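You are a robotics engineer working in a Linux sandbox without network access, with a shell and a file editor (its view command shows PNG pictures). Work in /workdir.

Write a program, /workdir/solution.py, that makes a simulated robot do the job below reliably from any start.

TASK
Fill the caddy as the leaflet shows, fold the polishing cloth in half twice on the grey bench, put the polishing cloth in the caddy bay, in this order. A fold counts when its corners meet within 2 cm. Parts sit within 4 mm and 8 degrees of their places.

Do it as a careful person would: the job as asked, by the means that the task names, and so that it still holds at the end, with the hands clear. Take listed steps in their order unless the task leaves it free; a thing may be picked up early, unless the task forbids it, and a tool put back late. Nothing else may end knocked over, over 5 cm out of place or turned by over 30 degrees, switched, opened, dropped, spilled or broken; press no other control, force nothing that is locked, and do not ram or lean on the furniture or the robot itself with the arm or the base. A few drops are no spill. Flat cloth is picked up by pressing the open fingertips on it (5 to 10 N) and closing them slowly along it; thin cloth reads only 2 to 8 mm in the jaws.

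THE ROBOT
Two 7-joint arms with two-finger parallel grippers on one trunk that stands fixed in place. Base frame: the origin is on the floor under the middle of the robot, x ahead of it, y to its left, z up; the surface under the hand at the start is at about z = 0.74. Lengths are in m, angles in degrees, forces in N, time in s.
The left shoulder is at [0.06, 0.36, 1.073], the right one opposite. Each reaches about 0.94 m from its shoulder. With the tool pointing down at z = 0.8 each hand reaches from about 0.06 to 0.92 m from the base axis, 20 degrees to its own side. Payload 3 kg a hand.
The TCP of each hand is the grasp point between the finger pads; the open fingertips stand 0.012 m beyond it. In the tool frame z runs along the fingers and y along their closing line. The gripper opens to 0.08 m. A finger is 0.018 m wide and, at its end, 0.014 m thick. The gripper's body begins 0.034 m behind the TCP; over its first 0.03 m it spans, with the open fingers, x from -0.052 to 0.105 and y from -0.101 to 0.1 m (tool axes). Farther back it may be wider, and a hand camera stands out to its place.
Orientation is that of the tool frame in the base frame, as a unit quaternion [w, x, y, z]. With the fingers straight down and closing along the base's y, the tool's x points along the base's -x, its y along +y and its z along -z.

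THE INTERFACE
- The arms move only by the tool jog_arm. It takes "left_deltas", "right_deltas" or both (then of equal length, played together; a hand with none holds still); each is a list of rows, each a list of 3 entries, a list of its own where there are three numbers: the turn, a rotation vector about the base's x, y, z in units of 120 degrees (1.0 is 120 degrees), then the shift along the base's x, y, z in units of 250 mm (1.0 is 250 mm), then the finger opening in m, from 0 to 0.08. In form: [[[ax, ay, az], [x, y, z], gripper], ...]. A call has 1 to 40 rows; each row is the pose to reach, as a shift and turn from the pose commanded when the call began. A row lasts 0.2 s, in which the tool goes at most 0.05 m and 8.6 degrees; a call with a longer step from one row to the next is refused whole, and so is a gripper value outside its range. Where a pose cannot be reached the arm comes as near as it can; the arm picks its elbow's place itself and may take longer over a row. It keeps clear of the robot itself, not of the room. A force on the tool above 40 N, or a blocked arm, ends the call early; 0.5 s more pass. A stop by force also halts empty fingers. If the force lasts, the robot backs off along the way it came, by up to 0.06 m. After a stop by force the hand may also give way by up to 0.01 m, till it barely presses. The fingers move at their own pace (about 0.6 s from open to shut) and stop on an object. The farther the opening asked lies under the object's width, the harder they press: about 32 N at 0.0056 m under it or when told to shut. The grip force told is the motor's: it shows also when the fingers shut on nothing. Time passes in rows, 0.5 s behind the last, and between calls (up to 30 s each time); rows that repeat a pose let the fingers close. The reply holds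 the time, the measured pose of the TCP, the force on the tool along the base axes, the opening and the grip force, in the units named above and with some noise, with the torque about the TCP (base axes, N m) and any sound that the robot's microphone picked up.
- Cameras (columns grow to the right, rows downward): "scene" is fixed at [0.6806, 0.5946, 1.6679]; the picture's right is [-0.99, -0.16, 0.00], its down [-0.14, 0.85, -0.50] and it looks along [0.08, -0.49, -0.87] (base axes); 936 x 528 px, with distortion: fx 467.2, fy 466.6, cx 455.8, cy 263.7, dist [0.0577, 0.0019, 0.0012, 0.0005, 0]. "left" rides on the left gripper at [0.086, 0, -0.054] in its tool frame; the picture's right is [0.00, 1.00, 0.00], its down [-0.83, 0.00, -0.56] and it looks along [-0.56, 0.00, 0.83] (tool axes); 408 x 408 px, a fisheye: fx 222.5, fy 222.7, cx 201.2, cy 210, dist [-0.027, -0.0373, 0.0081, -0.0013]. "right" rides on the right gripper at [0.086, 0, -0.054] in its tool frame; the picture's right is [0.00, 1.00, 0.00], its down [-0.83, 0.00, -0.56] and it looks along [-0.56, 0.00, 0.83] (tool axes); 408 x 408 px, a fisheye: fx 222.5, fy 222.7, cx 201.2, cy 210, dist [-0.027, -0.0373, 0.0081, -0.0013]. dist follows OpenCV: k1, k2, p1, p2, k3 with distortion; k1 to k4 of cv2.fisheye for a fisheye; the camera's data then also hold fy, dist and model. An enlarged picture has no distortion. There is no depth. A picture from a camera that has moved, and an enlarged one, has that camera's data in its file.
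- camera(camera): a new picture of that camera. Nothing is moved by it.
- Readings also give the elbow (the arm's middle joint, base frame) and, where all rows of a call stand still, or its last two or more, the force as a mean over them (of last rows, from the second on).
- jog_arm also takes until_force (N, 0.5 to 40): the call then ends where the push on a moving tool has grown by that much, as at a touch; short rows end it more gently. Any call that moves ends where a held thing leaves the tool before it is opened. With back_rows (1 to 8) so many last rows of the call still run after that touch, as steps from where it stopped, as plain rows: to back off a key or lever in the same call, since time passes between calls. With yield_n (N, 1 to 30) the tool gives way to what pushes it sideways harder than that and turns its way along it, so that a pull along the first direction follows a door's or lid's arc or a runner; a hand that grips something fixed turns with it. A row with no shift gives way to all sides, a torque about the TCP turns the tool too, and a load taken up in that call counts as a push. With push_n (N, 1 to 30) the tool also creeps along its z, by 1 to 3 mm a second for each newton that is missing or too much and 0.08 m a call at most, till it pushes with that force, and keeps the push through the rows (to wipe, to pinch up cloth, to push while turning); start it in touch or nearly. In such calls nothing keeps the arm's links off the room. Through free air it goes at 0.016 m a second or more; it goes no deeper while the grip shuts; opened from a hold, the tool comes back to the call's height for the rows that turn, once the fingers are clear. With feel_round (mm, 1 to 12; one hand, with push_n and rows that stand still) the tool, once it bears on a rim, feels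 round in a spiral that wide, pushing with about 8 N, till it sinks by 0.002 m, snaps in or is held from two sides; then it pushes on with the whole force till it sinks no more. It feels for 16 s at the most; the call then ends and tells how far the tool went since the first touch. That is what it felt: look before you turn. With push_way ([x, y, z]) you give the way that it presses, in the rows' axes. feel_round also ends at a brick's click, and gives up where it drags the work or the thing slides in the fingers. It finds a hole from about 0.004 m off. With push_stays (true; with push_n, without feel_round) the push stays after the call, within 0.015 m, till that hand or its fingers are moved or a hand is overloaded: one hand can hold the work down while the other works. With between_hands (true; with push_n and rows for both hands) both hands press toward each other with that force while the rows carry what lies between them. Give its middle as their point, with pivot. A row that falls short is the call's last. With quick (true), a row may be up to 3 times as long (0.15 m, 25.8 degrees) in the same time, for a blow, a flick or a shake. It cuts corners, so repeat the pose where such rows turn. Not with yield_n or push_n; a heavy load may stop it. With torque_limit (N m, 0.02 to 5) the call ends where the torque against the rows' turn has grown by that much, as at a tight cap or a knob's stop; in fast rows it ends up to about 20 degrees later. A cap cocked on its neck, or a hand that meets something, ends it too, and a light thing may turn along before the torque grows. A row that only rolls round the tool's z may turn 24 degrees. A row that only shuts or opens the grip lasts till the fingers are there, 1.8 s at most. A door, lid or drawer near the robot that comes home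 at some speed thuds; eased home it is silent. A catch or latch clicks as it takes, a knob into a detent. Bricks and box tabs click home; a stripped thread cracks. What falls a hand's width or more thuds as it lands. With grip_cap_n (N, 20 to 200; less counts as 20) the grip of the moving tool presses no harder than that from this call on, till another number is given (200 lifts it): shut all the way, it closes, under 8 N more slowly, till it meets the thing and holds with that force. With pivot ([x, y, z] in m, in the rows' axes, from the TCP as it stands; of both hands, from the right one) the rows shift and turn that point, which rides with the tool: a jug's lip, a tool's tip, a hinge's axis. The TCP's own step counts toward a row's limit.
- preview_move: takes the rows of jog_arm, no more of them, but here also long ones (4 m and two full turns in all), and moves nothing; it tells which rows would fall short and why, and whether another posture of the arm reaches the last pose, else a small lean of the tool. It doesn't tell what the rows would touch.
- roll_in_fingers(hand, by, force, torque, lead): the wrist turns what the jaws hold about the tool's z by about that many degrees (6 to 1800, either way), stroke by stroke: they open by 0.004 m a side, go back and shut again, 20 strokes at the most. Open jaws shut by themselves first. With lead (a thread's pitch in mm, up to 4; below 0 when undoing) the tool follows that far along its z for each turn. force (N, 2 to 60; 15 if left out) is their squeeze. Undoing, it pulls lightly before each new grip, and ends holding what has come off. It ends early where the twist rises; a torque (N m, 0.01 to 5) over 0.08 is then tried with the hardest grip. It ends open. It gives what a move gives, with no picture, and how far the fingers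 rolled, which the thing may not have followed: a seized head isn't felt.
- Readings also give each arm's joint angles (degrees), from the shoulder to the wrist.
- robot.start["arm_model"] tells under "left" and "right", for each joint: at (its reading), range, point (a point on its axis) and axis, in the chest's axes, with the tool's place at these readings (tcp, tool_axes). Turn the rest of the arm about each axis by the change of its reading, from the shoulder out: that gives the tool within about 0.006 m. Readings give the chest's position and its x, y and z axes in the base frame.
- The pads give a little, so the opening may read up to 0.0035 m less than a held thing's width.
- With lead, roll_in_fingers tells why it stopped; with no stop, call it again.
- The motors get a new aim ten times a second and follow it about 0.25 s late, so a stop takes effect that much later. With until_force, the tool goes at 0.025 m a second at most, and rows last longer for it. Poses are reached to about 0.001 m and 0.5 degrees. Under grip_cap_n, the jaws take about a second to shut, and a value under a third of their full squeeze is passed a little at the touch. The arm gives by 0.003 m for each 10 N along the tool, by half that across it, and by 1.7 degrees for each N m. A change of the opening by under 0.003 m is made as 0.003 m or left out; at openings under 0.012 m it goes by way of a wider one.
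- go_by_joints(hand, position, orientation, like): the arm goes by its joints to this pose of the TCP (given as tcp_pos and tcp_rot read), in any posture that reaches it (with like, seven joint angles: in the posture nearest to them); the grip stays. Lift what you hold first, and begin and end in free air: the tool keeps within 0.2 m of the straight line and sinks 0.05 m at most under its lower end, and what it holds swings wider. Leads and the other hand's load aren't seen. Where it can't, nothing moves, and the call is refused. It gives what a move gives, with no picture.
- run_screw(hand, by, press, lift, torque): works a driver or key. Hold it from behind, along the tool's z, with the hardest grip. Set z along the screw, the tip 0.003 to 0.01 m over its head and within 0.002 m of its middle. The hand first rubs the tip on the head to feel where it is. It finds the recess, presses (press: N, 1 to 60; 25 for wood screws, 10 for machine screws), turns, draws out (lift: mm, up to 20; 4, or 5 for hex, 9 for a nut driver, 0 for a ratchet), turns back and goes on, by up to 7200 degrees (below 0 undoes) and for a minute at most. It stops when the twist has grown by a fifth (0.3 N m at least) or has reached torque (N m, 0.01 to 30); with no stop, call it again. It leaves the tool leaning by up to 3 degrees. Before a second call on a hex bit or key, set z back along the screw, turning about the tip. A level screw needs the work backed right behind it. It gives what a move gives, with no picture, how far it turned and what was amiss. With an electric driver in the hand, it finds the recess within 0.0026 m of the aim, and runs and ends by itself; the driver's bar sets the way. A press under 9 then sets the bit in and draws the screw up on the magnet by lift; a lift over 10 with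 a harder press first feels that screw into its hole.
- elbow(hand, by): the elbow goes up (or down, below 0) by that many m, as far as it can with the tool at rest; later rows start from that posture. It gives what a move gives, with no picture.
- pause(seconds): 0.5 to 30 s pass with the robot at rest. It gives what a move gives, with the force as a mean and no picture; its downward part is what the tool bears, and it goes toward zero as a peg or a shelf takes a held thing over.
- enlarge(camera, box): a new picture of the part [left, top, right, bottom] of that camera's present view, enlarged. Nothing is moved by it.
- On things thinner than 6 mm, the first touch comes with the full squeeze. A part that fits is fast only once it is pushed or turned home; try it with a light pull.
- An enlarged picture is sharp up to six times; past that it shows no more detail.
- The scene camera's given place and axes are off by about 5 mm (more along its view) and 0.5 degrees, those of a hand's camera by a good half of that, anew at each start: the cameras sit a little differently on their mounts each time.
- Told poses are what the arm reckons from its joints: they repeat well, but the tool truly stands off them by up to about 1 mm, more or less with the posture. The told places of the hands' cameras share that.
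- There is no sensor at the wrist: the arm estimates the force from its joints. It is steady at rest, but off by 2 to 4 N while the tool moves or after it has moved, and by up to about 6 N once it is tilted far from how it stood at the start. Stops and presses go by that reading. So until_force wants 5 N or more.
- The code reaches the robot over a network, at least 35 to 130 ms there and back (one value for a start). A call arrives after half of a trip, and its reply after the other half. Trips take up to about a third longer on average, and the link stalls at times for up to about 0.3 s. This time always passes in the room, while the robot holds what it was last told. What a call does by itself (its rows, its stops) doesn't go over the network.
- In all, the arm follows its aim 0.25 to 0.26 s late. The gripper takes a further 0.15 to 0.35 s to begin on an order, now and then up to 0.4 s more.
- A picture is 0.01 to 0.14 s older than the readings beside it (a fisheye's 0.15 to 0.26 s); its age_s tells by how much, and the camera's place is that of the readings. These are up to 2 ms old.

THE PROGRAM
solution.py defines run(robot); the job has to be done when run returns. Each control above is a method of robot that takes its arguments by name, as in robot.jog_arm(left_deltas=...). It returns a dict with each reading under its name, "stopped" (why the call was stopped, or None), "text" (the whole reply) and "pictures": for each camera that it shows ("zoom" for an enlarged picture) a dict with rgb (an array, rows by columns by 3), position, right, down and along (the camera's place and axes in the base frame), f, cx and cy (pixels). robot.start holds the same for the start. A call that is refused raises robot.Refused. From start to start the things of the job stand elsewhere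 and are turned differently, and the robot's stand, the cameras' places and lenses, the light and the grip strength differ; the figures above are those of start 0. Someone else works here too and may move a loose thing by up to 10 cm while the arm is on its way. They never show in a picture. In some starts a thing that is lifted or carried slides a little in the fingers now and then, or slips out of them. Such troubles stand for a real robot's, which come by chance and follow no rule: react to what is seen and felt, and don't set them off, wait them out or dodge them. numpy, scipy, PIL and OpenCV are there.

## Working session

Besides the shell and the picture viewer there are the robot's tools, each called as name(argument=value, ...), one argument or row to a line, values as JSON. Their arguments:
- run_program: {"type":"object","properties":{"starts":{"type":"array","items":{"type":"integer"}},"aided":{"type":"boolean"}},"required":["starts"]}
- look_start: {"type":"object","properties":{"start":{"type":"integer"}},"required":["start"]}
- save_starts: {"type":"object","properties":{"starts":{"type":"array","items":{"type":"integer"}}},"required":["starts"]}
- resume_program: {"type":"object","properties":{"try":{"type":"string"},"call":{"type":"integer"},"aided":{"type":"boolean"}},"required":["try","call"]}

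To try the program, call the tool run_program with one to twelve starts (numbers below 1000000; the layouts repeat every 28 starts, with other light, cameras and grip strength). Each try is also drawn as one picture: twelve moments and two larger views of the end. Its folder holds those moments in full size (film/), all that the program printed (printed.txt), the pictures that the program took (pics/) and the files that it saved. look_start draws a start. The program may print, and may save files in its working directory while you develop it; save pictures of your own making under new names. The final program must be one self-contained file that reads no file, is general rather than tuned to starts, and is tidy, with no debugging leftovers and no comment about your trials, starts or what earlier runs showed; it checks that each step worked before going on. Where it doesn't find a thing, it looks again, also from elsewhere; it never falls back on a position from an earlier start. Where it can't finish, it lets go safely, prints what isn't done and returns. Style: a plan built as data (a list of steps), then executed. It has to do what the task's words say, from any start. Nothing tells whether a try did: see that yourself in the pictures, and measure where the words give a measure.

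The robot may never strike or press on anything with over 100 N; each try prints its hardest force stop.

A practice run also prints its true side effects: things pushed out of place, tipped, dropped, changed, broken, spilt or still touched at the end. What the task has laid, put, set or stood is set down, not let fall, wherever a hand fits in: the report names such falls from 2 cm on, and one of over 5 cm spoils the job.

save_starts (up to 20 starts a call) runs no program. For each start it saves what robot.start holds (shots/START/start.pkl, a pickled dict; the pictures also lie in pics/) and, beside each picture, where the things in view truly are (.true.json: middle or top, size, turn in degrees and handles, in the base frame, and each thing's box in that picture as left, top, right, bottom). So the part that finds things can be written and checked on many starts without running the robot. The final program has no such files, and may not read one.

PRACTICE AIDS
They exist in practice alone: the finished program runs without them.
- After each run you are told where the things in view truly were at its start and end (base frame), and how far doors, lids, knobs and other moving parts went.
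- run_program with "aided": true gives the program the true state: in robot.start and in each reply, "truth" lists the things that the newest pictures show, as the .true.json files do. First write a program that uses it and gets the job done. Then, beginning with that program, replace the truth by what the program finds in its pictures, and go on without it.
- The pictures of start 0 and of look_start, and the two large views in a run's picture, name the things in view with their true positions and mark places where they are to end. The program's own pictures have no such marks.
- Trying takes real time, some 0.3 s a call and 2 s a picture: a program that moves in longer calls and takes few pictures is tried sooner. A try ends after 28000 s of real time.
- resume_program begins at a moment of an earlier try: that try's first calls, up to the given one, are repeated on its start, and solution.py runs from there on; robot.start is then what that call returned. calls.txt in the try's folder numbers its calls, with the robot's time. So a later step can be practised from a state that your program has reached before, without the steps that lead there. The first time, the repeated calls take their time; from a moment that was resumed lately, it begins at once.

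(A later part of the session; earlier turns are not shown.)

```bash
cd /workdir; ls; ls src dev; wc -l src/*.py dev/*.py; cat dev/mk.sh
```

```text
dev
out
pics
runs
shots
solution.py
src
start0
dev:
dbg.py
e1.py
e10.py
e11.py
e12.py
e13.py
e14.py
e15.py
e16.py
e17.py
e18.py
e19.py
e2.py
e20.py
e21.py
e22.py
e23.py
e24.py
e25.py
e26.py
e27.py
e28.py
e29.py
e3.py
e30.py
e31.py
e32.py
e33.py
e34.py
e4.py
e5.py
e6.py
e7.py
e8.py
e9.py
last.sh
lib.py
mk.sh
orth.py
sheet.py
t1.py
t2.py
t3.py
tab.py
tile.py
util.py
v1.py
v2.py

src:
a_base.py
b_see.py
d_rig.py
e_parts.py
  184 src/a_base.py
  276 src/b_see.py
   91 src/d_rig.py
  203 src/e_parts.py
   41 dev/dbg.py
   17 dev/e1.py
   17 dev/e10.py
   20 dev/e11.py
   14 dev/e12.py
   17 dev/e13.py
    9 dev/e14.py
   23 dev/e15.py
   15 dev/e16.py
   21 dev/e17.py
   11 dev/e18.py
   15 dev/e19.py
   34 dev/e2.py
   14 dev/e20.py
   17 dev/e21.py
   12 dev/e22.py
    8 dev/e23.py
   13 dev/e24.py
   11 dev/e25.py
   14 dev/e26.py
   13 dev/e27.py
   15 dev/e28.py
   19 dev/e29.py
   16 dev/e3.py
   21 dev/e30.py
   15 dev/e31.py
    9 dev/e32.py
    9 dev/e33.py
   10 dev/e34.py
   14 dev/e4.py
    9 dev/e5.py
   17 dev/e6.py
   22 dev/e7.py
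   18 dev/e8.py
   10 dev/e9.py
  187 dev/lib.py
   14 dev/orth.py
   17 dev/sheet.py
   37 dev/t1.py
   12 dev/t2.py
   31 dev/t3.py
   10 dev/tab.py
   13 dev/tile.py
   14 dev/util.py
   17 dev/v1.py
   31 dev/v2.py
 1697 total
#!/bin/bash
cd /workdir; cat src/[a-z]_*.py "$@" > solution.py; python3 -c "import ast;ast.parse(open('/workdir/solution.py').read())"
```

```bash
cd /workdir; cat src/a_base.py src/b_see.py
```

```text
"""Fill the care caddy, fold the polishing cloth in half twice and lay it in the caddy's bay.

Lengths are in metres and angles in degrees, in the robot's base frame.
"""
from dataclasses import dataclass, replace

import cv2
import numpy as np
from scipy import ndimage
from scipy.optimize import least_squares
from scipy.spatial.transform import Rotation

HANDS = ("left", "right")
SIDE = {"left": 1, "right": -1}
SHOULDER = {hand: np.array([0.06, 0.36 * SIDE[hand], 1.073]) for hand in HANDS}
FINGERS_DOWN = np.diag([-1.0, 1.0, -1.0])
CAMERA_IN_TOOL = np.array([0.086, 0.0, -0.054])
FULL_STRETCH = 0.70

BENCH = 0.74
CLEAR_HEIGHT = BENCH + 0.135
CADDY_TOP = BENCH + 0.024
CADDY_FLOOR = BENCH + 0.004
CADDY_SIZE = np.array([0.2, 0.256])
SOCKET_ROW = 0.098
BAY_OFFSET = -0.028
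BAY_SIDE = 0.192
CLOTH_SIDE = 0.29
CLOTH_HUE = (24, 13)


@dataclass(frozen=True)
class Part:
    """A round part and the socket that the leaflet shows it in."""
    name: str
    hue: tuple            # middle and half width of its colour
    bands: tuple          # from the foot up: top height, radius, whether it has that colour
    grip_height: float
    socket: float         # place along the row of sockets
    socket_radius: float

    @property
    def radius(self):
        return self.bands[0][1]

    @property
    def height(self):
        return self.bands[-1][0]


SPRAY = Part("pocket spray", (208, 22), ((0.026, 0.016, True), (0.059, 0.016, False), (0.067, 0.016, True),
                                         (0.074, 0.012, True), (0.085, 0.0095, False), (0.098, 0.0065, False)),
             0.066, -0.0655, 0.017)
SWABS = Part("swab tube", (130, 30), ((0.026, 0.0105, False), (0.072, 0.0105, True)), 0.066, 0.0045, 0.0115)
BRUSH = Part("dusting brush", (358, 11), ((0.047, 0.012, True), (0.062, 0.0115, False), (0.083, 0.013, False)),
             0.054, 0.0685, 0.0135)
PARTS = (SPRAY, SWABS, BRUSH)


class Setback(Exception):
    """An attempt went wrong; the step looks again and has another go."""


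class Unfinished(Exception):
    """A step cannot be completed."""


# ---------------------------------------------------------------- geometry

def length(v):
    return np.linalg.norm(v, axis=-1)


def unit(v):
    return np.asarray(v, float) / max(length(v), 1e-9)


def heading(angle):
    return np.stack([np.cos(np.radians(angle)), np.sin(np.radians(angle))], -1)


def angle_of(v):
    return np.degrees(np.arctan2(v[1], v[0]))


def wrap(angle):
    return (angle + 180) % 360 - 180


def at(xy, z):
    xy = np.asarray(xy, float)[..., :2]
    return np.concatenate([xy, np.full(xy.shape[:-1] + (1,), float(z))], -1)


def cast(eye, points, z):
    """Where the lines of sight from eye through the points meet the level z."""
    rays = points - eye
    return (eye + rays * (z - eye[2]) / rays[..., 2:])[..., :2]


def lean_matrix(lean):
    return Rotation.from_rotvec([lean[1], -lean[0], 0], degrees=True).as_matrix()


class Pose:
    """A hand: TCP, yaw (0: camera toward the robot), lean (the way the fingers point) and opening."""

    def __init__(self, p, yaw=0.0, lean=(0, 0), grip=0.08):
        self.p, self.yaw, self.lean, self.grip = np.array(p, float), float(yaw), np.array(lean, float), float(grip)

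    @classmethod
    def from_reading(cls, p, quaternion, near_yaw, grip):
        axes = Rotation.from_quat(np.roll(quaternion, -1)).as_matrix()
        lean = unit(axes[:2, 2]) * np.degrees(np.arccos(np.clip(-axes[2, 2], -1, 1)))
        yaw = angle_of((lean_matrix(lean).T @ axes @ FINGERS_DOWN)[:, 0])
        return cls(p, near_yaw + wrap(yaw - near_yaw), lean, grip)

    @classmethod
    def pitched(cls, p, yaw, pitch, grip=0.08):
        """Leaning about the closing line; a positive pitch raises the camera."""
        return cls(p, yaw, heading(yaw) * pitch, grip)

    @property
    def axes(self):
        return lean_matrix(self.lean) @ Rotation.from_euler("z", self.yaw, degrees=True).as_matrix() @ FINGERS_DOWN

    def but(self, **changes):
        return Pose(**{**vars(self), **changes})

    def shifted(self, shift):
        return self.but(p=self.p + shift)

    def up(self, rise):
        return self.shifted([0, 0, rise])

    def level(self, z):
        return self.but(p=at(self.p, z))

    def turn_to(self, other):
        return abs(other.yaw - self.yaw) + length(other.lean - self.lean)

    def toward(self, goal, share):
        return Pose(self.p + (goal.p - self.p) * share, self.yaw + (goal.yaw - self.yaw) * share,
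                    self.lean + (goal.lean - self.lean) * share, goal.grip)


def azimuth(hand, xy):
    return angle_of(np.asarray(xy)[:2] - SHOULDER[hand][:2])


def reaches(hand, pose):
    along = pose.axes[:, 2]
    span = SHOULDER[hand] - (pose.p - 0.207 * along)
    stretch = length(span - 0.088 * unit(span - along * (span @ along)))
    twist = SIDE[hand] * (pose.yaw - azimuth(hand, pose.p))
    return stretch <= FULL_STRETCH and -200 <= twist <= 110


def least_pitch(hand, points, yaw, most=41):
    """The smallest pitch with which the hand reaches all points, or None."""
    for pitch in sorted(range(-20, most + 1), key=abs):
        if all(reaches(hand, Pose.pitched(p, yaw, pitch)) for p in points):
            return pitch
    return None


def within_reach(hand, pose):
    """The pose, leaning outward as far as the arm needs."""
    outward = heading(azimuth(hand, pose.p))
    leaning = [pose.but(lean=pose.lean + outward * extra) for extra in range(0, 61, 2)]
    return next((option for option in leaning if reaches(hand, option)), pose)


def viewpoint(hand, target, distance, yaw=0.0, pitch=0.0, grip=0.08):
    """A pose whose camera has the target a little above the middle of its picture, clear of the fingers."""
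    for extra in range(0, 41, 4):
        pose = Pose.pitched([0, 0, 0], yaw, pitch + extra, grip)
        sight = pose.axes @ unit([-0.36, 0, 0.93])
        pose = pose.but(p=np.asarray(target) - sight * distance - pose.axes @ CAMERA_IN_TOOL)
        if reaches(hand, pose):
            break
    return pose


# ---------------------------------------------------------------- pictures

class Picture:
    """A hand camera's picture, corrected by the measured error of the camera's mount."""

    def __init__(self, data, tool, mount):
        self.data, self.tool = data, tool
        self.eye = data["position"] + tool @ mount[:3]
        turn = Rotation.from_rotvec(tool @ mount[3:]).as_matrix()
        self.axes = np.array([data["right"], data["down"], data["along"]]) @ turn.T

    def pixels(self, points):
        local = (points - self.eye) @ self.axes.T
        across = np.maximum(length(local[..., :2]), 1e-9)
        off_axis = np.minimum(np.arctan2(across, local[..., 2]), 1.3)
        if self.data.get("model") == "fisheye":
            radius = off_axis * np.polyval([*self.data["dist"][::-1], 1], off_axis ** 2)
        else:
            radius = np.tan(off_axis)
        focal = [self.data["f"], self.data.get("fy", self.data["f"])]
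        return local[..., :2] * (radius / across)[..., None] * focal + [self.data["cx"], self.data["cy"]]

    def shows(self, points):
        """Whether the points lie in the picture, on the side that the fingers leave free."""
        uv = self.pixels(points)
        inside = (uv > 1).all(-1) & (uv < np.array(self.data["rgb"].shape[1::-1]) - 2).all(-1)
        ray = (points - self.eye) @ self.tool
        ray = ray / length(ray)[..., None]
        return inside & (ray @ [-0.56, 0, 0.83] > 0.56) & (-ray[..., 0] < 1.05 * ray[..., 2])


class Map:
    """A picture redrawn on a level plane, with rows along x and columns along y."""

    def __init__(self, picture, middle, half, z, cell):
        self.eye, self.z, self.cell = picture.eye, z, cell
        self.low = np.asarray(middle, float)[:2] - half
        counts = np.round(2 * np.ones(2) * half / cell).astype(int) + 1
        self.xy = self.low + cell * np.moveaxis(np.indices(counts), 0, -1)
        points = at(self.xy, z)
        uv = picture.pixels(points).astype(np.float32)
        self.rgb = cv2.remap(picture.data["rgb"].astype(np.float32), uv[..., 0], uv[..., 1], cv2.INTER_LINEAR)
        self.seen = picture.shows(points)
        self.light = np.log(self.rgb.mean(-1) + 6)

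    def index(self, xy):
        return (xy - self.low) / self.cell

    def sample(self, layer, xy):
        return ndimage.map_coordinates(layer, np.moveaxis(self.index(xy), -1, 0), order=1, mode="nearest")

    def filled(self, outline):
        """A mask of the convex shape with this outline."""
        mask = np.zeros(self.seen.shape, np.uint8)
        hull = cv2.convexHull(np.round(16 * self.index(outline)[:, ::-1]).astype(np.int32))
        return cv2.fillConvexPoly(mask, hull, 1, shift=4).astype(bool)

    def coloured(self, hue, saturation=0.28):
        """A mask of the cells with this hue, once the colour cast of the grey bench is taken out."""
        lit = self.rgb[(self.rgb.min(-1) > 25) & (self.rgb.min(-1) > 0.65 * self.rgb.max(-1))]
        grey = np.median(lit, 0) if len(lit) > 50 else np.ones(3)
        hsv = cv2.cvtColor((self.rgb * grey.mean() / grey / 255).astype(np.float32), cv2.COLOR_RGB2HSV)
        return (abs(wrap(hsv[..., 0] - hue[0])) < hue[1]) & (hsv[..., 1] > saturation) & (hsv[..., 2] > 0.1)


def blobs(mask):
    """The mask's connected parts, largest first."""
    labels, count = ndimage.label(mask)
    sizes = np.bincount(labels.ravel())[1:]
    return [labels == label + 1 for label in np.argsort(-sizes)[:min(count, 4)]]


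def peak(values):
    """The place of the largest value, between the samples."""
    top = int(np.clip(np.argmax(values), 1, len(values) - 2))
    before, here, after = values[top - 1:top + 2]
    return top + np.clip(0.5 * (before - after) / min(before - 2 * here + after, -1e-9), -0.5, 0.5)


# ---------------------------------------------------------------- the bench's edge

def woodenness(view):
    return np.log(view.rgb[..., :2].mean(-1) + 6) - np.log(view.rgb[..., 2] + 6)


def find_front(picture):
    """The x of the bench's front edge, where a wooden rim runs between the floor and the grey top."""
    view = Map(picture, (0.45, picture.eye[1]), (0.3, 0.08), BENCH, 0.001)
    wood = np.median(woodenness(view), 1)
    rim = ndimage.gaussian_filter1d(wood, 1.5)
    rim = rim - np.maximum(np.roll(rim, 8), np.roll(rim, -8))
    rim[~ndimage.binary_erosion(view.seen.all(1), iterations=10)] = 0
    return view.low[0] + view.cell * (peak(rim) + 2) if rim.max() > 0.06 else None


def trace_front(picture, front):
    """Points on the border between the wooden rim and the grey top."""
    view = Map(picture, (front, picture.eye[1]), (0.014, 0.3), BENCH, 0.0004)
    fall = -ndimage.gaussian_filter1d(woodenness(view), 2, axis=0, order=1)
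    points = []
    for first in range(0, fall.shape[1] - 40, 40):
        strip = np.s_[:, first:first + 40]
        if view.seen[strip].all():
            points.append([view.low[0] + view.cell * peak(fall[strip].mean(1)), view.xy[strip][..., 1].mean(), BENCH])
    return np.array(points).reshape(-1, 3)


def fit_mount(pictures, front):
    """The error of the camera's mount with which all pictures show the edge in one place, and that place."""
    traces = [(picture, trace_front(picture, front)) for picture in pictures]

    def misfit(guess):
        errors = [guess[1:] / np.repeat([0.003, 0.005], 3)]
        for picture, points in traces:
            eye = picture.eye + picture.tool @ guess[1:4]
            rays = (points - picture.eye) @ Rotation.from_rotvec(picture.tool @ guess[4:]).as_matrix().T
            errors.append((cast(eye, eye + rays, BENCH)[:, 0] - guess[0]) / 0.001)
        return np.concatenate(errors)

    best = least_squares(misfit, np.r_[front, np.zeros(6)], loss="soft_l1", x_scale=0.003).x
    return best[1:], best[0]


# ---------------------------------------------------------------- the caddy

@dataclass(frozen=True)
class Caddy:
    centre: np.ndarray
    yaw: float

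    def point(self, along, across):
        return self.centre + heading(self.yaw) * along + heading(self.yaw + 90) * across

    def socket(self, part):
        return self.point(part.socket, SOCKET_ROW)

    @property
    def bay(self):
        return self.point(0, BAY_OFFSET)

    def border(self, grow=0.0):
        """Points all round the outer rim, or that far outside it."""
        half = CADDY_SIZE / 2 + grow
        run = np.linspace(-0.9, 0.9, 16)[:, None] * CADDY_SIZE / 2
        return np.array([self.point(*(np.where(np.arange(2) == axis, sign * half, spot)))
                         for axis in (0, 1) for sign in (-1, 1) for spot in run])


def rim_contrast(view, layer, centres, radius, angles=np.arange(0, 360, 10), width=0.001):
    """For each centre, by how much the layer rises outward across the circle, angle by angle."""
    outward = heading(angles)
    rim = np.asarray(centres)[..., None, :]
    return view.sample(layer, rim + outward * (radius + width)) - view.sample(layer, rim + outward * (radius - width))


def grid_around(centre, span, step):
    offsets = np.arange(-span, span + step / 2, step)
    return centre + np.stack(np.meshgrid(offsets, offsets), -1).reshape(-1, 2)


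def best_place(score, guess, span, step):
    """The best place within span of the guess, and its score: first on a coarse grid, then on a fine one."""
    for reach, pitch in ((span, step), (step, step / 5)):
        places = grid_around(guess, reach, pitch)
        scores = score(places)
        guess = places[np.argmax(scores)]
    return guess, scores.max()


def find_caddy(picture, front):
    """The caddy: a dark rectangle of its size on the bench, with a row of sockets along one end."""
    view = Map(picture, (front + 0.3, 0.28), (0.3, 0.5), CADDY_TOP - 0.008, 0.004)
    weight = view.seen.astype(np.float32)
    radius = 44
    cells = (np.moveaxis(np.indices((2 * radius + 1,) * 2), 0, -1) - radius) * view.cell
    best = (0.3, None, None)
    for yaw in range(0, 180, 3):
        outside = (abs(cells @ np.array([heading(yaw), heading(yaw + 90)]).T) - CADDY_SIZE / 2).max(-1)
        means = []
        for band in ((outside > 0.002) & (outside < 0.016), (outside > -0.016) & (outside < -0.002)):
            kernel = (band / band.sum()).astype(np.float32)
            share = cv2.filter2D(weight, -1, kernel, borderType=cv2.BORDER_CONSTANT)
            total = cv2.filter2D(view.light * weight, -1, kernel, borderType=cv2.BORDER_CONSTANT)
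            means.append(np.where(share > 0.7, total / np.maximum(share, 0.1), np.nan))
        score = np.nan_to_num(means[0] - means[1])
        if score.max() > best[0]:
            best = (score.max(), view.xy.reshape(-1, 2)[np.argmax(score)], yaw)
    if best[1] is None:
        return None
    view = Map(picture, best[1], 0.19, CADDY_TOP, 0.001)
    options = []
    for yaw in best[2] + np.add.outer([0, 180], np.arange(-3, 3.1, 0.75)).ravel():
        def sockets(centres):
            return sum(rim_contrast(view, view.light, centres + Caddy(0, yaw).socket(part), part.socket_radius,
                                    width=0.002).clip(-0.25, 0.25).mean(-1) for part in PARTS) / len(PARTS)
        centre, score = best_place(sockets, best[1], 0.012, 0.002)
        options.append((score, Caddy(centre, wrap(yaw))))
    score, caddy = max(options, key=lambda option: option[0])
    return caddy if score > 0.05 and picture.shows(at(caddy.border(), CADDY_TOP)).mean() > 0.9 else None


def find_socket(picture, part, guess):
    """The middle of the part's socket near the guess, from the side of its rim that the part leaves in view."""
    view = Map(picture, guess, 0.035, CADDY_TOP, 0.00025)
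    light = ndimage.gaussian_filter(view.light, 1.5)
    facing = angle_of(picture.eye[:2] - guess) + np.arange(-115, 116, 5)
    centre, score = best_place(lambda centres: rim_contrast(view, light, centres, part.socket_radius, facing, 0.0006)
                               .clip(-0.2, 0.2).mean(-1), guess, 0.008, 0.0005)
    return centre if score > 0.07 else None


# ---------------------------------------------------------------- the parts

@dataclass(frozen=True)
class Sighting:
    foot: np.ndarray
    axis: np.ndarray

    @property
    def upright(self):
        return self.axis[2] > 0.9


def coloured_shape(view, part, sighting):
    """A mask of where the part would show its colour."""
    first = unit(np.cross(sighting.axis, [0.3, 0.5, 0.8]))
    circle = heading(np.arange(0, 360, 20)) @ np.array([first, np.cross(sighting.axis, first)])
    bands = zip([0] + [band[0] for band in part.bands], part.bands)
    eye_height = (view.eye - sighting.foot) @ sighting.axis
    mask = np.zeros(view.seen.shape, bool)
    for bottom, (top, radius, coloured) in sorted(bands, key=lambda b: -abs((b[0] + b[1][0]) / 2 - eye_height)):
        rings = [sighting.foot + sighting.axis * height + circle * radius for height in (bottom, top)]
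        mask[view.filled(cast(view.eye, np.vstack(rings), view.z))] = coloured
    return mask


def match_part(view, mask, part, sighting):
    """Slides the sighting onto the mask; gives how well they overlap, and the new sighting."""
    for _ in range(3):
        shape = coloured_shape(view, part, sighting)
        if not shape.any():
            return 0, sighting
        sighting = replace(sighting, foot=sighting.foot + at(view.xy[mask].mean(0) - view.xy[shape].mean(0), 0))
    shape = coloured_shape(view, part, sighting)
    return (shape & mask).sum() / (shape | mask).sum(), sighting


def find_part(picture, part, front, floor=BENCH):
    """The part, standing or lying, by the shape of its coloured bands; None if the picture doesn't show it."""
    z = floor + 0.03
    wide = Map(picture, (front + 0.22, 0.05), (0.3, 0.68), z, 0.002)
    for blob in blobs(ndimage.binary_dilation(wide.coloured(part.hue), iterations=12)):
        middle = wide.xy[blob].mean(0)
        view = Map(picture, middle, 0.1, z, 0.001)
        mask = ndimage.binary_closing(ndimage.binary_opening(view.coloured(part.hue)), iterations=3)
        if mask.sum() < 150:
            continue
        standing = match_part(view, mask, part, Sighting(at(middle, floor), np.array([0, 0, 1.0])))
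        lying = [match_part(view, mask, part, Sighting(at(middle - heading(way) * 0.04, floor + part.radius),
                                                       at(heading(way), 0))) for way in range(0, 360, 8)]
        overlap, sighting = max([(standing[0] + 0.04, standing[1])] + lying, key=lambda match: match[0])
        if overlap > 0.6 and front < sighting.foot[0] < front + 0.5:
            return sighting
    return None


def find_foot(picture, part, guess):
    """The middle of a held part's foot near the guess, from the half of its rim that faces the camera."""
    view = Map(picture, guess, 0.035, guess[2], 0.00025)
    light = ndimage.gaussian_filter(np.log(view.rgb.max(-1) + 6), 1.5)
    facing = angle_of(picture.eye - guess) + np.arange(-75, 76, 5)
    centre, score = best_place(lambda centres: -rim_contrast(view, light, centres, part.radius, facing, 0.0006)
                               .clip(-0.5, 0.5).mean(-1), guess[:2], 0.012, 0.0005)
    return at(centre, guess[2]) if score > 0.12 else None
```

```bash
cd /workdir; cat src/d_rig.py src/e_parts.py
```

```text
# ---------------------------------------------------------------- the arms

class Rig:
    """The two arms and their cameras, driven by poses in the base frame."""

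    def __init__(self, robot):
        self.robot, self.reading = robot, robot.start
        self.mount = {hand: np.zeros(6) for hand in HANDS}
        self.aim = {hand: Pose([0, 0, 0]) for hand in HANDS}
        self.aim = {hand: self.measured(hand) for hand in HANDS}

    def measured(self, hand):
        return Pose.from_reading(self.reading[hand + "_tcp_pos"], self.reading[hand + "_tcp_rot"],
                                 self.aim[hand].yaw, self.aim[hand].grip)

    def width(self, hand):
        return self.reading[hand + "_grip_width"]

    def rows(self, paths, step, turn):
        """The paths cut into rows that are short enough, the hands in step."""
        rows, now = {hand: [] for hand in paths}, self.aim
        for leg in range(max(map(len, paths.values()))):
            goal = {hand: path[min(leg, len(path) - 1)] for hand, path in paths.items()}
            count = 1 + int(max(max(length(goal[h].p - now[h].p) / step, now[h].turn_to(goal[h]) / turn) for h in paths))
            for hand in paths:
                rows[hand] += [now[hand].toward(goal[hand], (i + 1) / count) for i in range(count)]
            now = goal
        return rows

    def deltas(self, rows):
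        def row(start, pose):
            turn = Rotation.from_matrix(pose.axes @ start.axes.T).as_rotvec(degrees=True)
            return [(turn / 120).tolist(), ((pose.p - start.p) / 0.25).tolist(), pose.grip]
        return {hand + "_deltas": [row(self.aim[hand], pose) for pose in poses] for hand, poses in rows.items()}

    def travel(self, paths, step=0.04, turn=8.0, rest=0, **options):
        """Takes each hand through its poses, then stays for some rows; gives the reason if it was stopped early."""
        paths = {hand: path if isinstance(path, list) else [path] for hand, path in paths.items()}
        paths = {hand: path + path[-1:] * rest for hand, path in paths.items()}
        while all(paths.values()):
            rows = self.rows(paths, step, turn)
            count = min(next((i for i, pose in enumerate(poses) if i == 40 or self.aim[hand].turn_to(pose) > 150),
                             len(poses)) for hand, poses in rows.items())
            self.reading = self.robot.jog_arm(**self.deltas({h: rows[h][:count] for h in rows}), **options)
            for hand in rows:
                self.aim[hand] = rows[hand][count - 1]
                there = self.measured(hand)
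                if self.reading["stopped"] or length(there.p - self.aim[hand].p) > 0.003 or there.turn_to(self.aim[hand]) > 2:
                    self.aim[hand] = there
            if self.reading["stopped"]:
                return self.reading["stopped"]
            paths = {hand: poses[count:] for hand, poses in rows.items()}
        return None

    def move(self, paths, **options):
        """Like travel, where a stop means that something went wrong."""
        stopped = self.travel(paths, **options)
        if stopped:
            raise Setback(stopped)

    def feel(self, hand, goal, force=6):
        """Goes slowly toward the goal; true if the hand or its load touched something on the way."""
        stopped = self.travel({hand: goal}, step=0.005, until_force=force)
        if stopped and "as much as was asked" not in stopped:
            raise Setback(stopped)
        return bool(stopped)

    def go(self, hand, pose, clear=CLEAR_HEIGHT, rest=2):
        """Goes to the pose by a way that keeps the TCP at the clear height or above it."""
        start = self.aim[hand]
        path = [end.level(clear) for end in (start, pose) if end.p[2] < clear - 0.005]
        self.move({hand: path + [pose]}, rest=rest)

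    def grip(self, hand, opening, **options):
        self.travel({hand: self.aim[hand].but(grip=opening)}, **options)

    def look(self, hand, around=None):
        """A picture from the hand; enlarged so as to hold the given points, if any."""
        pose, lens = self.measured(hand), self.robot.start["pictures"][hand]
        if around is None:
            return Picture(self.robot.camera(camera=hand)["pictures"][hand], pose.axes, self.mount[hand])
        axes = np.array([[0, 1, 0], [-0.827, 0, -0.562], [-0.562, 0, 0.827]]) @ pose.axes.T
        place = dict(zip(("right", "down", "along"), axes), position=pose.p + pose.axes @ CAMERA_IN_TOOL)
        uv = Picture({**lens, **place}, pose.axes, self.mount[hand]).pixels(np.asarray(around))
        size = np.array(lens["rgb"].shape[1::-1])
        half = np.clip(np.ptp(uv, axis=0).max() / 2 + 6, 35, 155)
        middle = np.clip((uv.min(0) + uv.max(0)) / 2, half, size - half)
        box = [int(edge) for edge in (*(middle - half), *(middle + half))]
        return Picture(self.robot.enlarge(camera=hand, box=box)["pictures"]["zoom"], pose.axes, self.mount[hand])


# ---------------------------------------------------------------- the bench

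class Bench:
    """What is known of the work place, and the looks that find it out."""

    def __init__(self, rig):
        self.rig = rig
        self.front = None
        self.caddy = None
        self.heap = np.empty((0, 2))
        self.standing = {}

    def point(self, depth, y, height=0.0):
        return np.array([self.front + depth, y, BENCH + height])

    def park(self, *hands):
        for hand in hands:
            self.rig.go(hand, Pose([0.5, 0.33 * SIDE[hand], 1.0]), rest=0)

    def look_at(self, hand, target, distance, yaw=0.0, pitch=0.0, zoom=None):
        """A picture of the target, with the other hand out of the way."""
        other = HANDS[hand == "left"]
        pose = viewpoint(hand, target, distance, yaw, pitch, self.rig.aim[hand].grip)
        if length(self.rig.aim[other].p[:2] - pose.p[:2]) < 0.3:
            self.park(other)
        self.rig.go(hand, pose.level(max(pose.p[2], CLEAR_HEIGHT)))
        return self.rig.look(hand, None if zoom is None else target + zoom * at(heading(np.arange(0, 360, 45)), 0))

    def measure(self):
        """Finds the front edge, and from views of it how each hand camera sits on its mount."""
        self.park("left")
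        for x, y in ((0.45, -0.05), (0.38, -0.1), (0.55, -0.1), (0.62, -0.2)):
            self.rig.go("right", Pose.pitched([x, y, 1.02], 0, -15))
            self.front = find_front(self.rig.look("right"))
            if self.front:
                break
        else:
            raise Setback("the bench's front edge is not in sight")
        for hand in HANDS[::-1]:
            self.rig.mount[hand], pictures = np.zeros(6), []
            for depth, height, yaw, pitch in ((0.1, 0.3, 0, -15), (0.11, 0.135, 0, -20), (0.14, 0.135, 90, -10),
                                              (0.02, 0.135, 90, -10), (0.03, 0.135, 175, 0)):
                self.rig.go(hand, Pose.pitched(self.point(depth, 0.03 * SIDE[hand], height), -SIDE[hand] * yaw, pitch))
                pictures.append(self.rig.look(hand))
            self.rig.mount[hand], self.front = fit_mount(pictures, self.front)
            self.park(hand)

    def find_caddy(self):
        views = [(self.point(0.27, 0.33), 0.42, 0), (self.point(0.35, 0.33), 0.45, -30), (self.point(0.2, 0.45), 0.42, 20),
                 (self.point(0.25, 0.18), 0.42, -20)]
        if self.caddy:
            views.insert(0, (at(self.caddy.centre, BENCH), 0.4, 0))
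        for target, distance, yaw in views:
            picture = self.look_at("left", target, distance, yaw)
            self.note_heap(picture)
            caddy = find_caddy(picture, self.front)
            if caddy:
                self.caddy = caddy
                return caddy
        raise Setback("the caddy is not in sight")

    def note_heap(self, picture):
        view = Map(picture, self.point(0.22, 0), (0.25, 0.4), BENCH + 0.01, 0.005)
        mask = ndimage.binary_opening(view.coloured(CLOTH_HUE, 0.45))
        if mask.sum() > 200 and view.seen[ndimage.binary_dilation(mask, iterations=2)].all():
            self.heap = view.xy[mask]

    def find_part(self, part):
        """Looks where the part was last seen, then all over the bench."""
        views = [("right", self.point(0.2, -0.25), 0.34, -45), ("right", self.point(0.15, -0.05), 0.34, 20),
                 ("right", self.point(0.3, -0.28), 0.36, 30), ("left", self.point(0.15, 0.1), 0.34, -20),
                 ("left", self.point(0.2, 0.38), 0.36, 30), ("left", self.point(0.35, 0.2), 0.38, -30)]
        if part in self.standing:
            xy = self.standing.pop(part)
            hand = "left" if xy[1] > -0.12 else "right"
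            views.insert(0, (hand, at(xy, BENCH + 0.04), 0.24, azimuth(hand, xy) - 30))
        for hand, target, distance, yaw in views:
            picture = self.look_at(hand, target, distance, yaw, 14)
            self.note_heap(picture)
            sightings = {other: find_part(picture, other, self.front) for other in PARTS}
            self.standing.update({other: seen.foot[:2] for other, seen in sightings.items() if seen})
            if sightings[part]:
                return sightings[part]
        raise Setback(f"the {part.name} is not in sight")

    def room_at(self, xy, part):
        """The distance from xy to the nearest known thing other than the part."""
        others = [place for other, place in self.standing.items() if other != part]
        things = np.vstack([self.heap, self.caddy.border(), *others])
        return length(things - xy).min()


# ---------------------------------------------------------------- filling the caddy

class Filler:
    """Brings the parts to their sockets; the right hand passes on what the left one cannot reach."""

    def __init__(self, rig, bench):
        self.rig, self.bench = rig, bench
        self.foot = np.zeros(3)

    def seat(self, part):
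        for _ in range(8):
            sighting = self.bench.find_part(part)
            socket = self.bench.find_caddy().socket(part) if self.bench.caddy is None else self.bench.caddy.socket(part)
            if not sighting.upright:
                raise Unfinished(f"the {part.name} lies on its side")
            xy = sighting.foot[:2]
            if xy[1] < -0.12 or least_pitch("left", [at(xy, BENCH + 0.06)], azimuth("left", xy), 0) is None:
                self.pass_over(part, xy)
            else:
                return self.insert(part, xy, socket)

    def pick(self, hand, part, xy, pitch):
        """Takes the standing part from above, looking again on the way; notes where its foot is in the tool."""
        bench, rig = self.bench, self.rig
        yaw = azimuth(hand, xy)
        pose = Pose.pitched(at(xy, BENCH + part.grip_height), yaw, pitch, 2 * part.radius + 0.036)
        rig.go(hand, pose.up(0.075))
        sighting = find_part(rig.look(hand), part, bench.front)
        if not sighting or not sighting.upright or length(sighting.foot[:2] - xy) > 0.02:
            raise Setback(f"the {part.name} is no longer where it was")
        pose = pose.but(p=at(sighting.foot, pose.p[2]))
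        rig.move({hand: pose.up(part.height - part.grip_height + 0.02)})
        if rig.feel(hand, pose, 8):
            raise Setback(f"the fingers met something above the {part.name}")
        rig.grip(hand, 0, grip_cap_n=40)
        if abs(rig.width(hand) - 2 * part.radius) > 0.005:
            raise Setback(f"the fingers missed the {part.name}")
        held = rig.measured(hand)
        self.foot = (sighting.foot - held.p) @ held.axes * [1, 0, 1]

    def foot_at(self, pose, place):
        """The pose moved so that the held part's foot comes to the place."""
        return pose.but(p=place - pose.axes @ self.foot)

    def foot_now(self, hand):
        held = self.rig.measured(hand)
        return held.p + held.axes @ self.foot

    def carry(self, hand, pose):
        self.rig.go(hand, pose, clear=pose.p[2] - (pose.p + pose.axes @ self.foot)[2] + BENCH + 0.115)

    def let_go(self, hand, part):
        self.rig.grip(hand, 2 * part.radius + 0.022)
        self.rig.move({hand: self.rig.aim[hand].level(CLEAR_HEIGHT)})

    def pass_over(self, part, xy):
        """The right hand stands the part on a free spot that both hands reach."""
        bench, rig = self.bench, self.rig
        pitch = least_pitch("right", [at(xy, BENCH + part.grip_height + rise) for rise in (0, 0.115)], azimuth("right", xy))
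        if pitch is None:
            raise Unfinished(f"the {part.name} is out of reach")
        if rig.aim["left"].p[1] < 0.28:
            bench.park("left")
        self.pick("right", part, xy, pitch)
        spots = [bench.point(depth, y) for depth in np.arange(0.08, 0.2, 0.03) for y in np.arange(-0.09, 0.1, 0.03)]
        spot = max(spots, key=lambda p: min(bench.room_at(p[:2], part), 0.085) - 0.1 * length(p - bench.point(0.08, 0)))
        pose = self.foot_at(Pose.pitched(spot, azimuth("right", spot), pitch, 0), spot)
        self.carry("right", pose.up(0.025))
        if not rig.feel("right", pose.up(-0.012)):
            raise Setback(f"the {part.name} did not come down on the bench")
        self.let_go("right", part)
        bench.standing[part] = spot[:2]
        bench.park("right")

    def insert(self, part, xy, socket):
        """The left hand lines the part's foot up with the socket by sight and lowers it in."""
        bench, rig = self.bench, self.rig
        yaw = azimuth("left", socket)
        pitch = least_pitch("left", [at(socket, CADDY_TOP + part.grip_height + rise) for rise in (-0.02, 0.09)], yaw)
        if pitch is None:
            raise Unfinished(f"the socket of the {part.name} is out of reach")
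        self.pick("left", part, xy, pitch)
        upright = Pose.pitched(at(socket, 0), yaw, pitch, 0)
        self.carry("left", self.foot_at(upright, at(socket, CADDY_TOP + 0.04)))
        for nudge in [np.zeros(2)] * 2 + list(0.0015 * heading(np.arange(0, 360, 60))):
            foot = self.foot_now("left")
            picture = rig.look("left", [foot + [0.03, 0.03, 0], foot - [0.03, 0.03, 0], at(socket + 0.03, CADDY_TOP),
                                        at(socket - 0.03, CADDY_TOP)])
            seen = find_socket(picture, part, socket)
            if seen is None:
                socket = bench.find_caddy().socket(part)
                self.carry("left", self.foot_at(upright, at(socket, CADDY_TOP + 0.04)))
                continue
            socket, foot, held = seen, find_foot(picture, part, foot), rig.measured("left")
            if foot is not None:
                self.foot = (foot - held.p) @ held.axes
            mouth = at(socket + nudge, CADDY_TOP + 0.005)
            for _ in range(3):
                miss = mouth - self.foot_now("left")
                if length(miss[:2]) > 0.0003 or abs(miss[2]) > 0.002:
                    rig.move({"left": rig.aim["left"].shifted(miss)}, step=0.015, rest=2)
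            rig.feel("left", rig.aim["left"].up(-0.022))
            height = self.foot_now("left")[2]
            if height < CADDY_TOP - 0.011:
                self.let_go("left", part)
                bench.standing[part] = socket
                return
            rig.move({"left": rig.aim["left"].up(0.04)}, rest=2)
        raise Setback(f"the {part.name} does not go into its socket")
```

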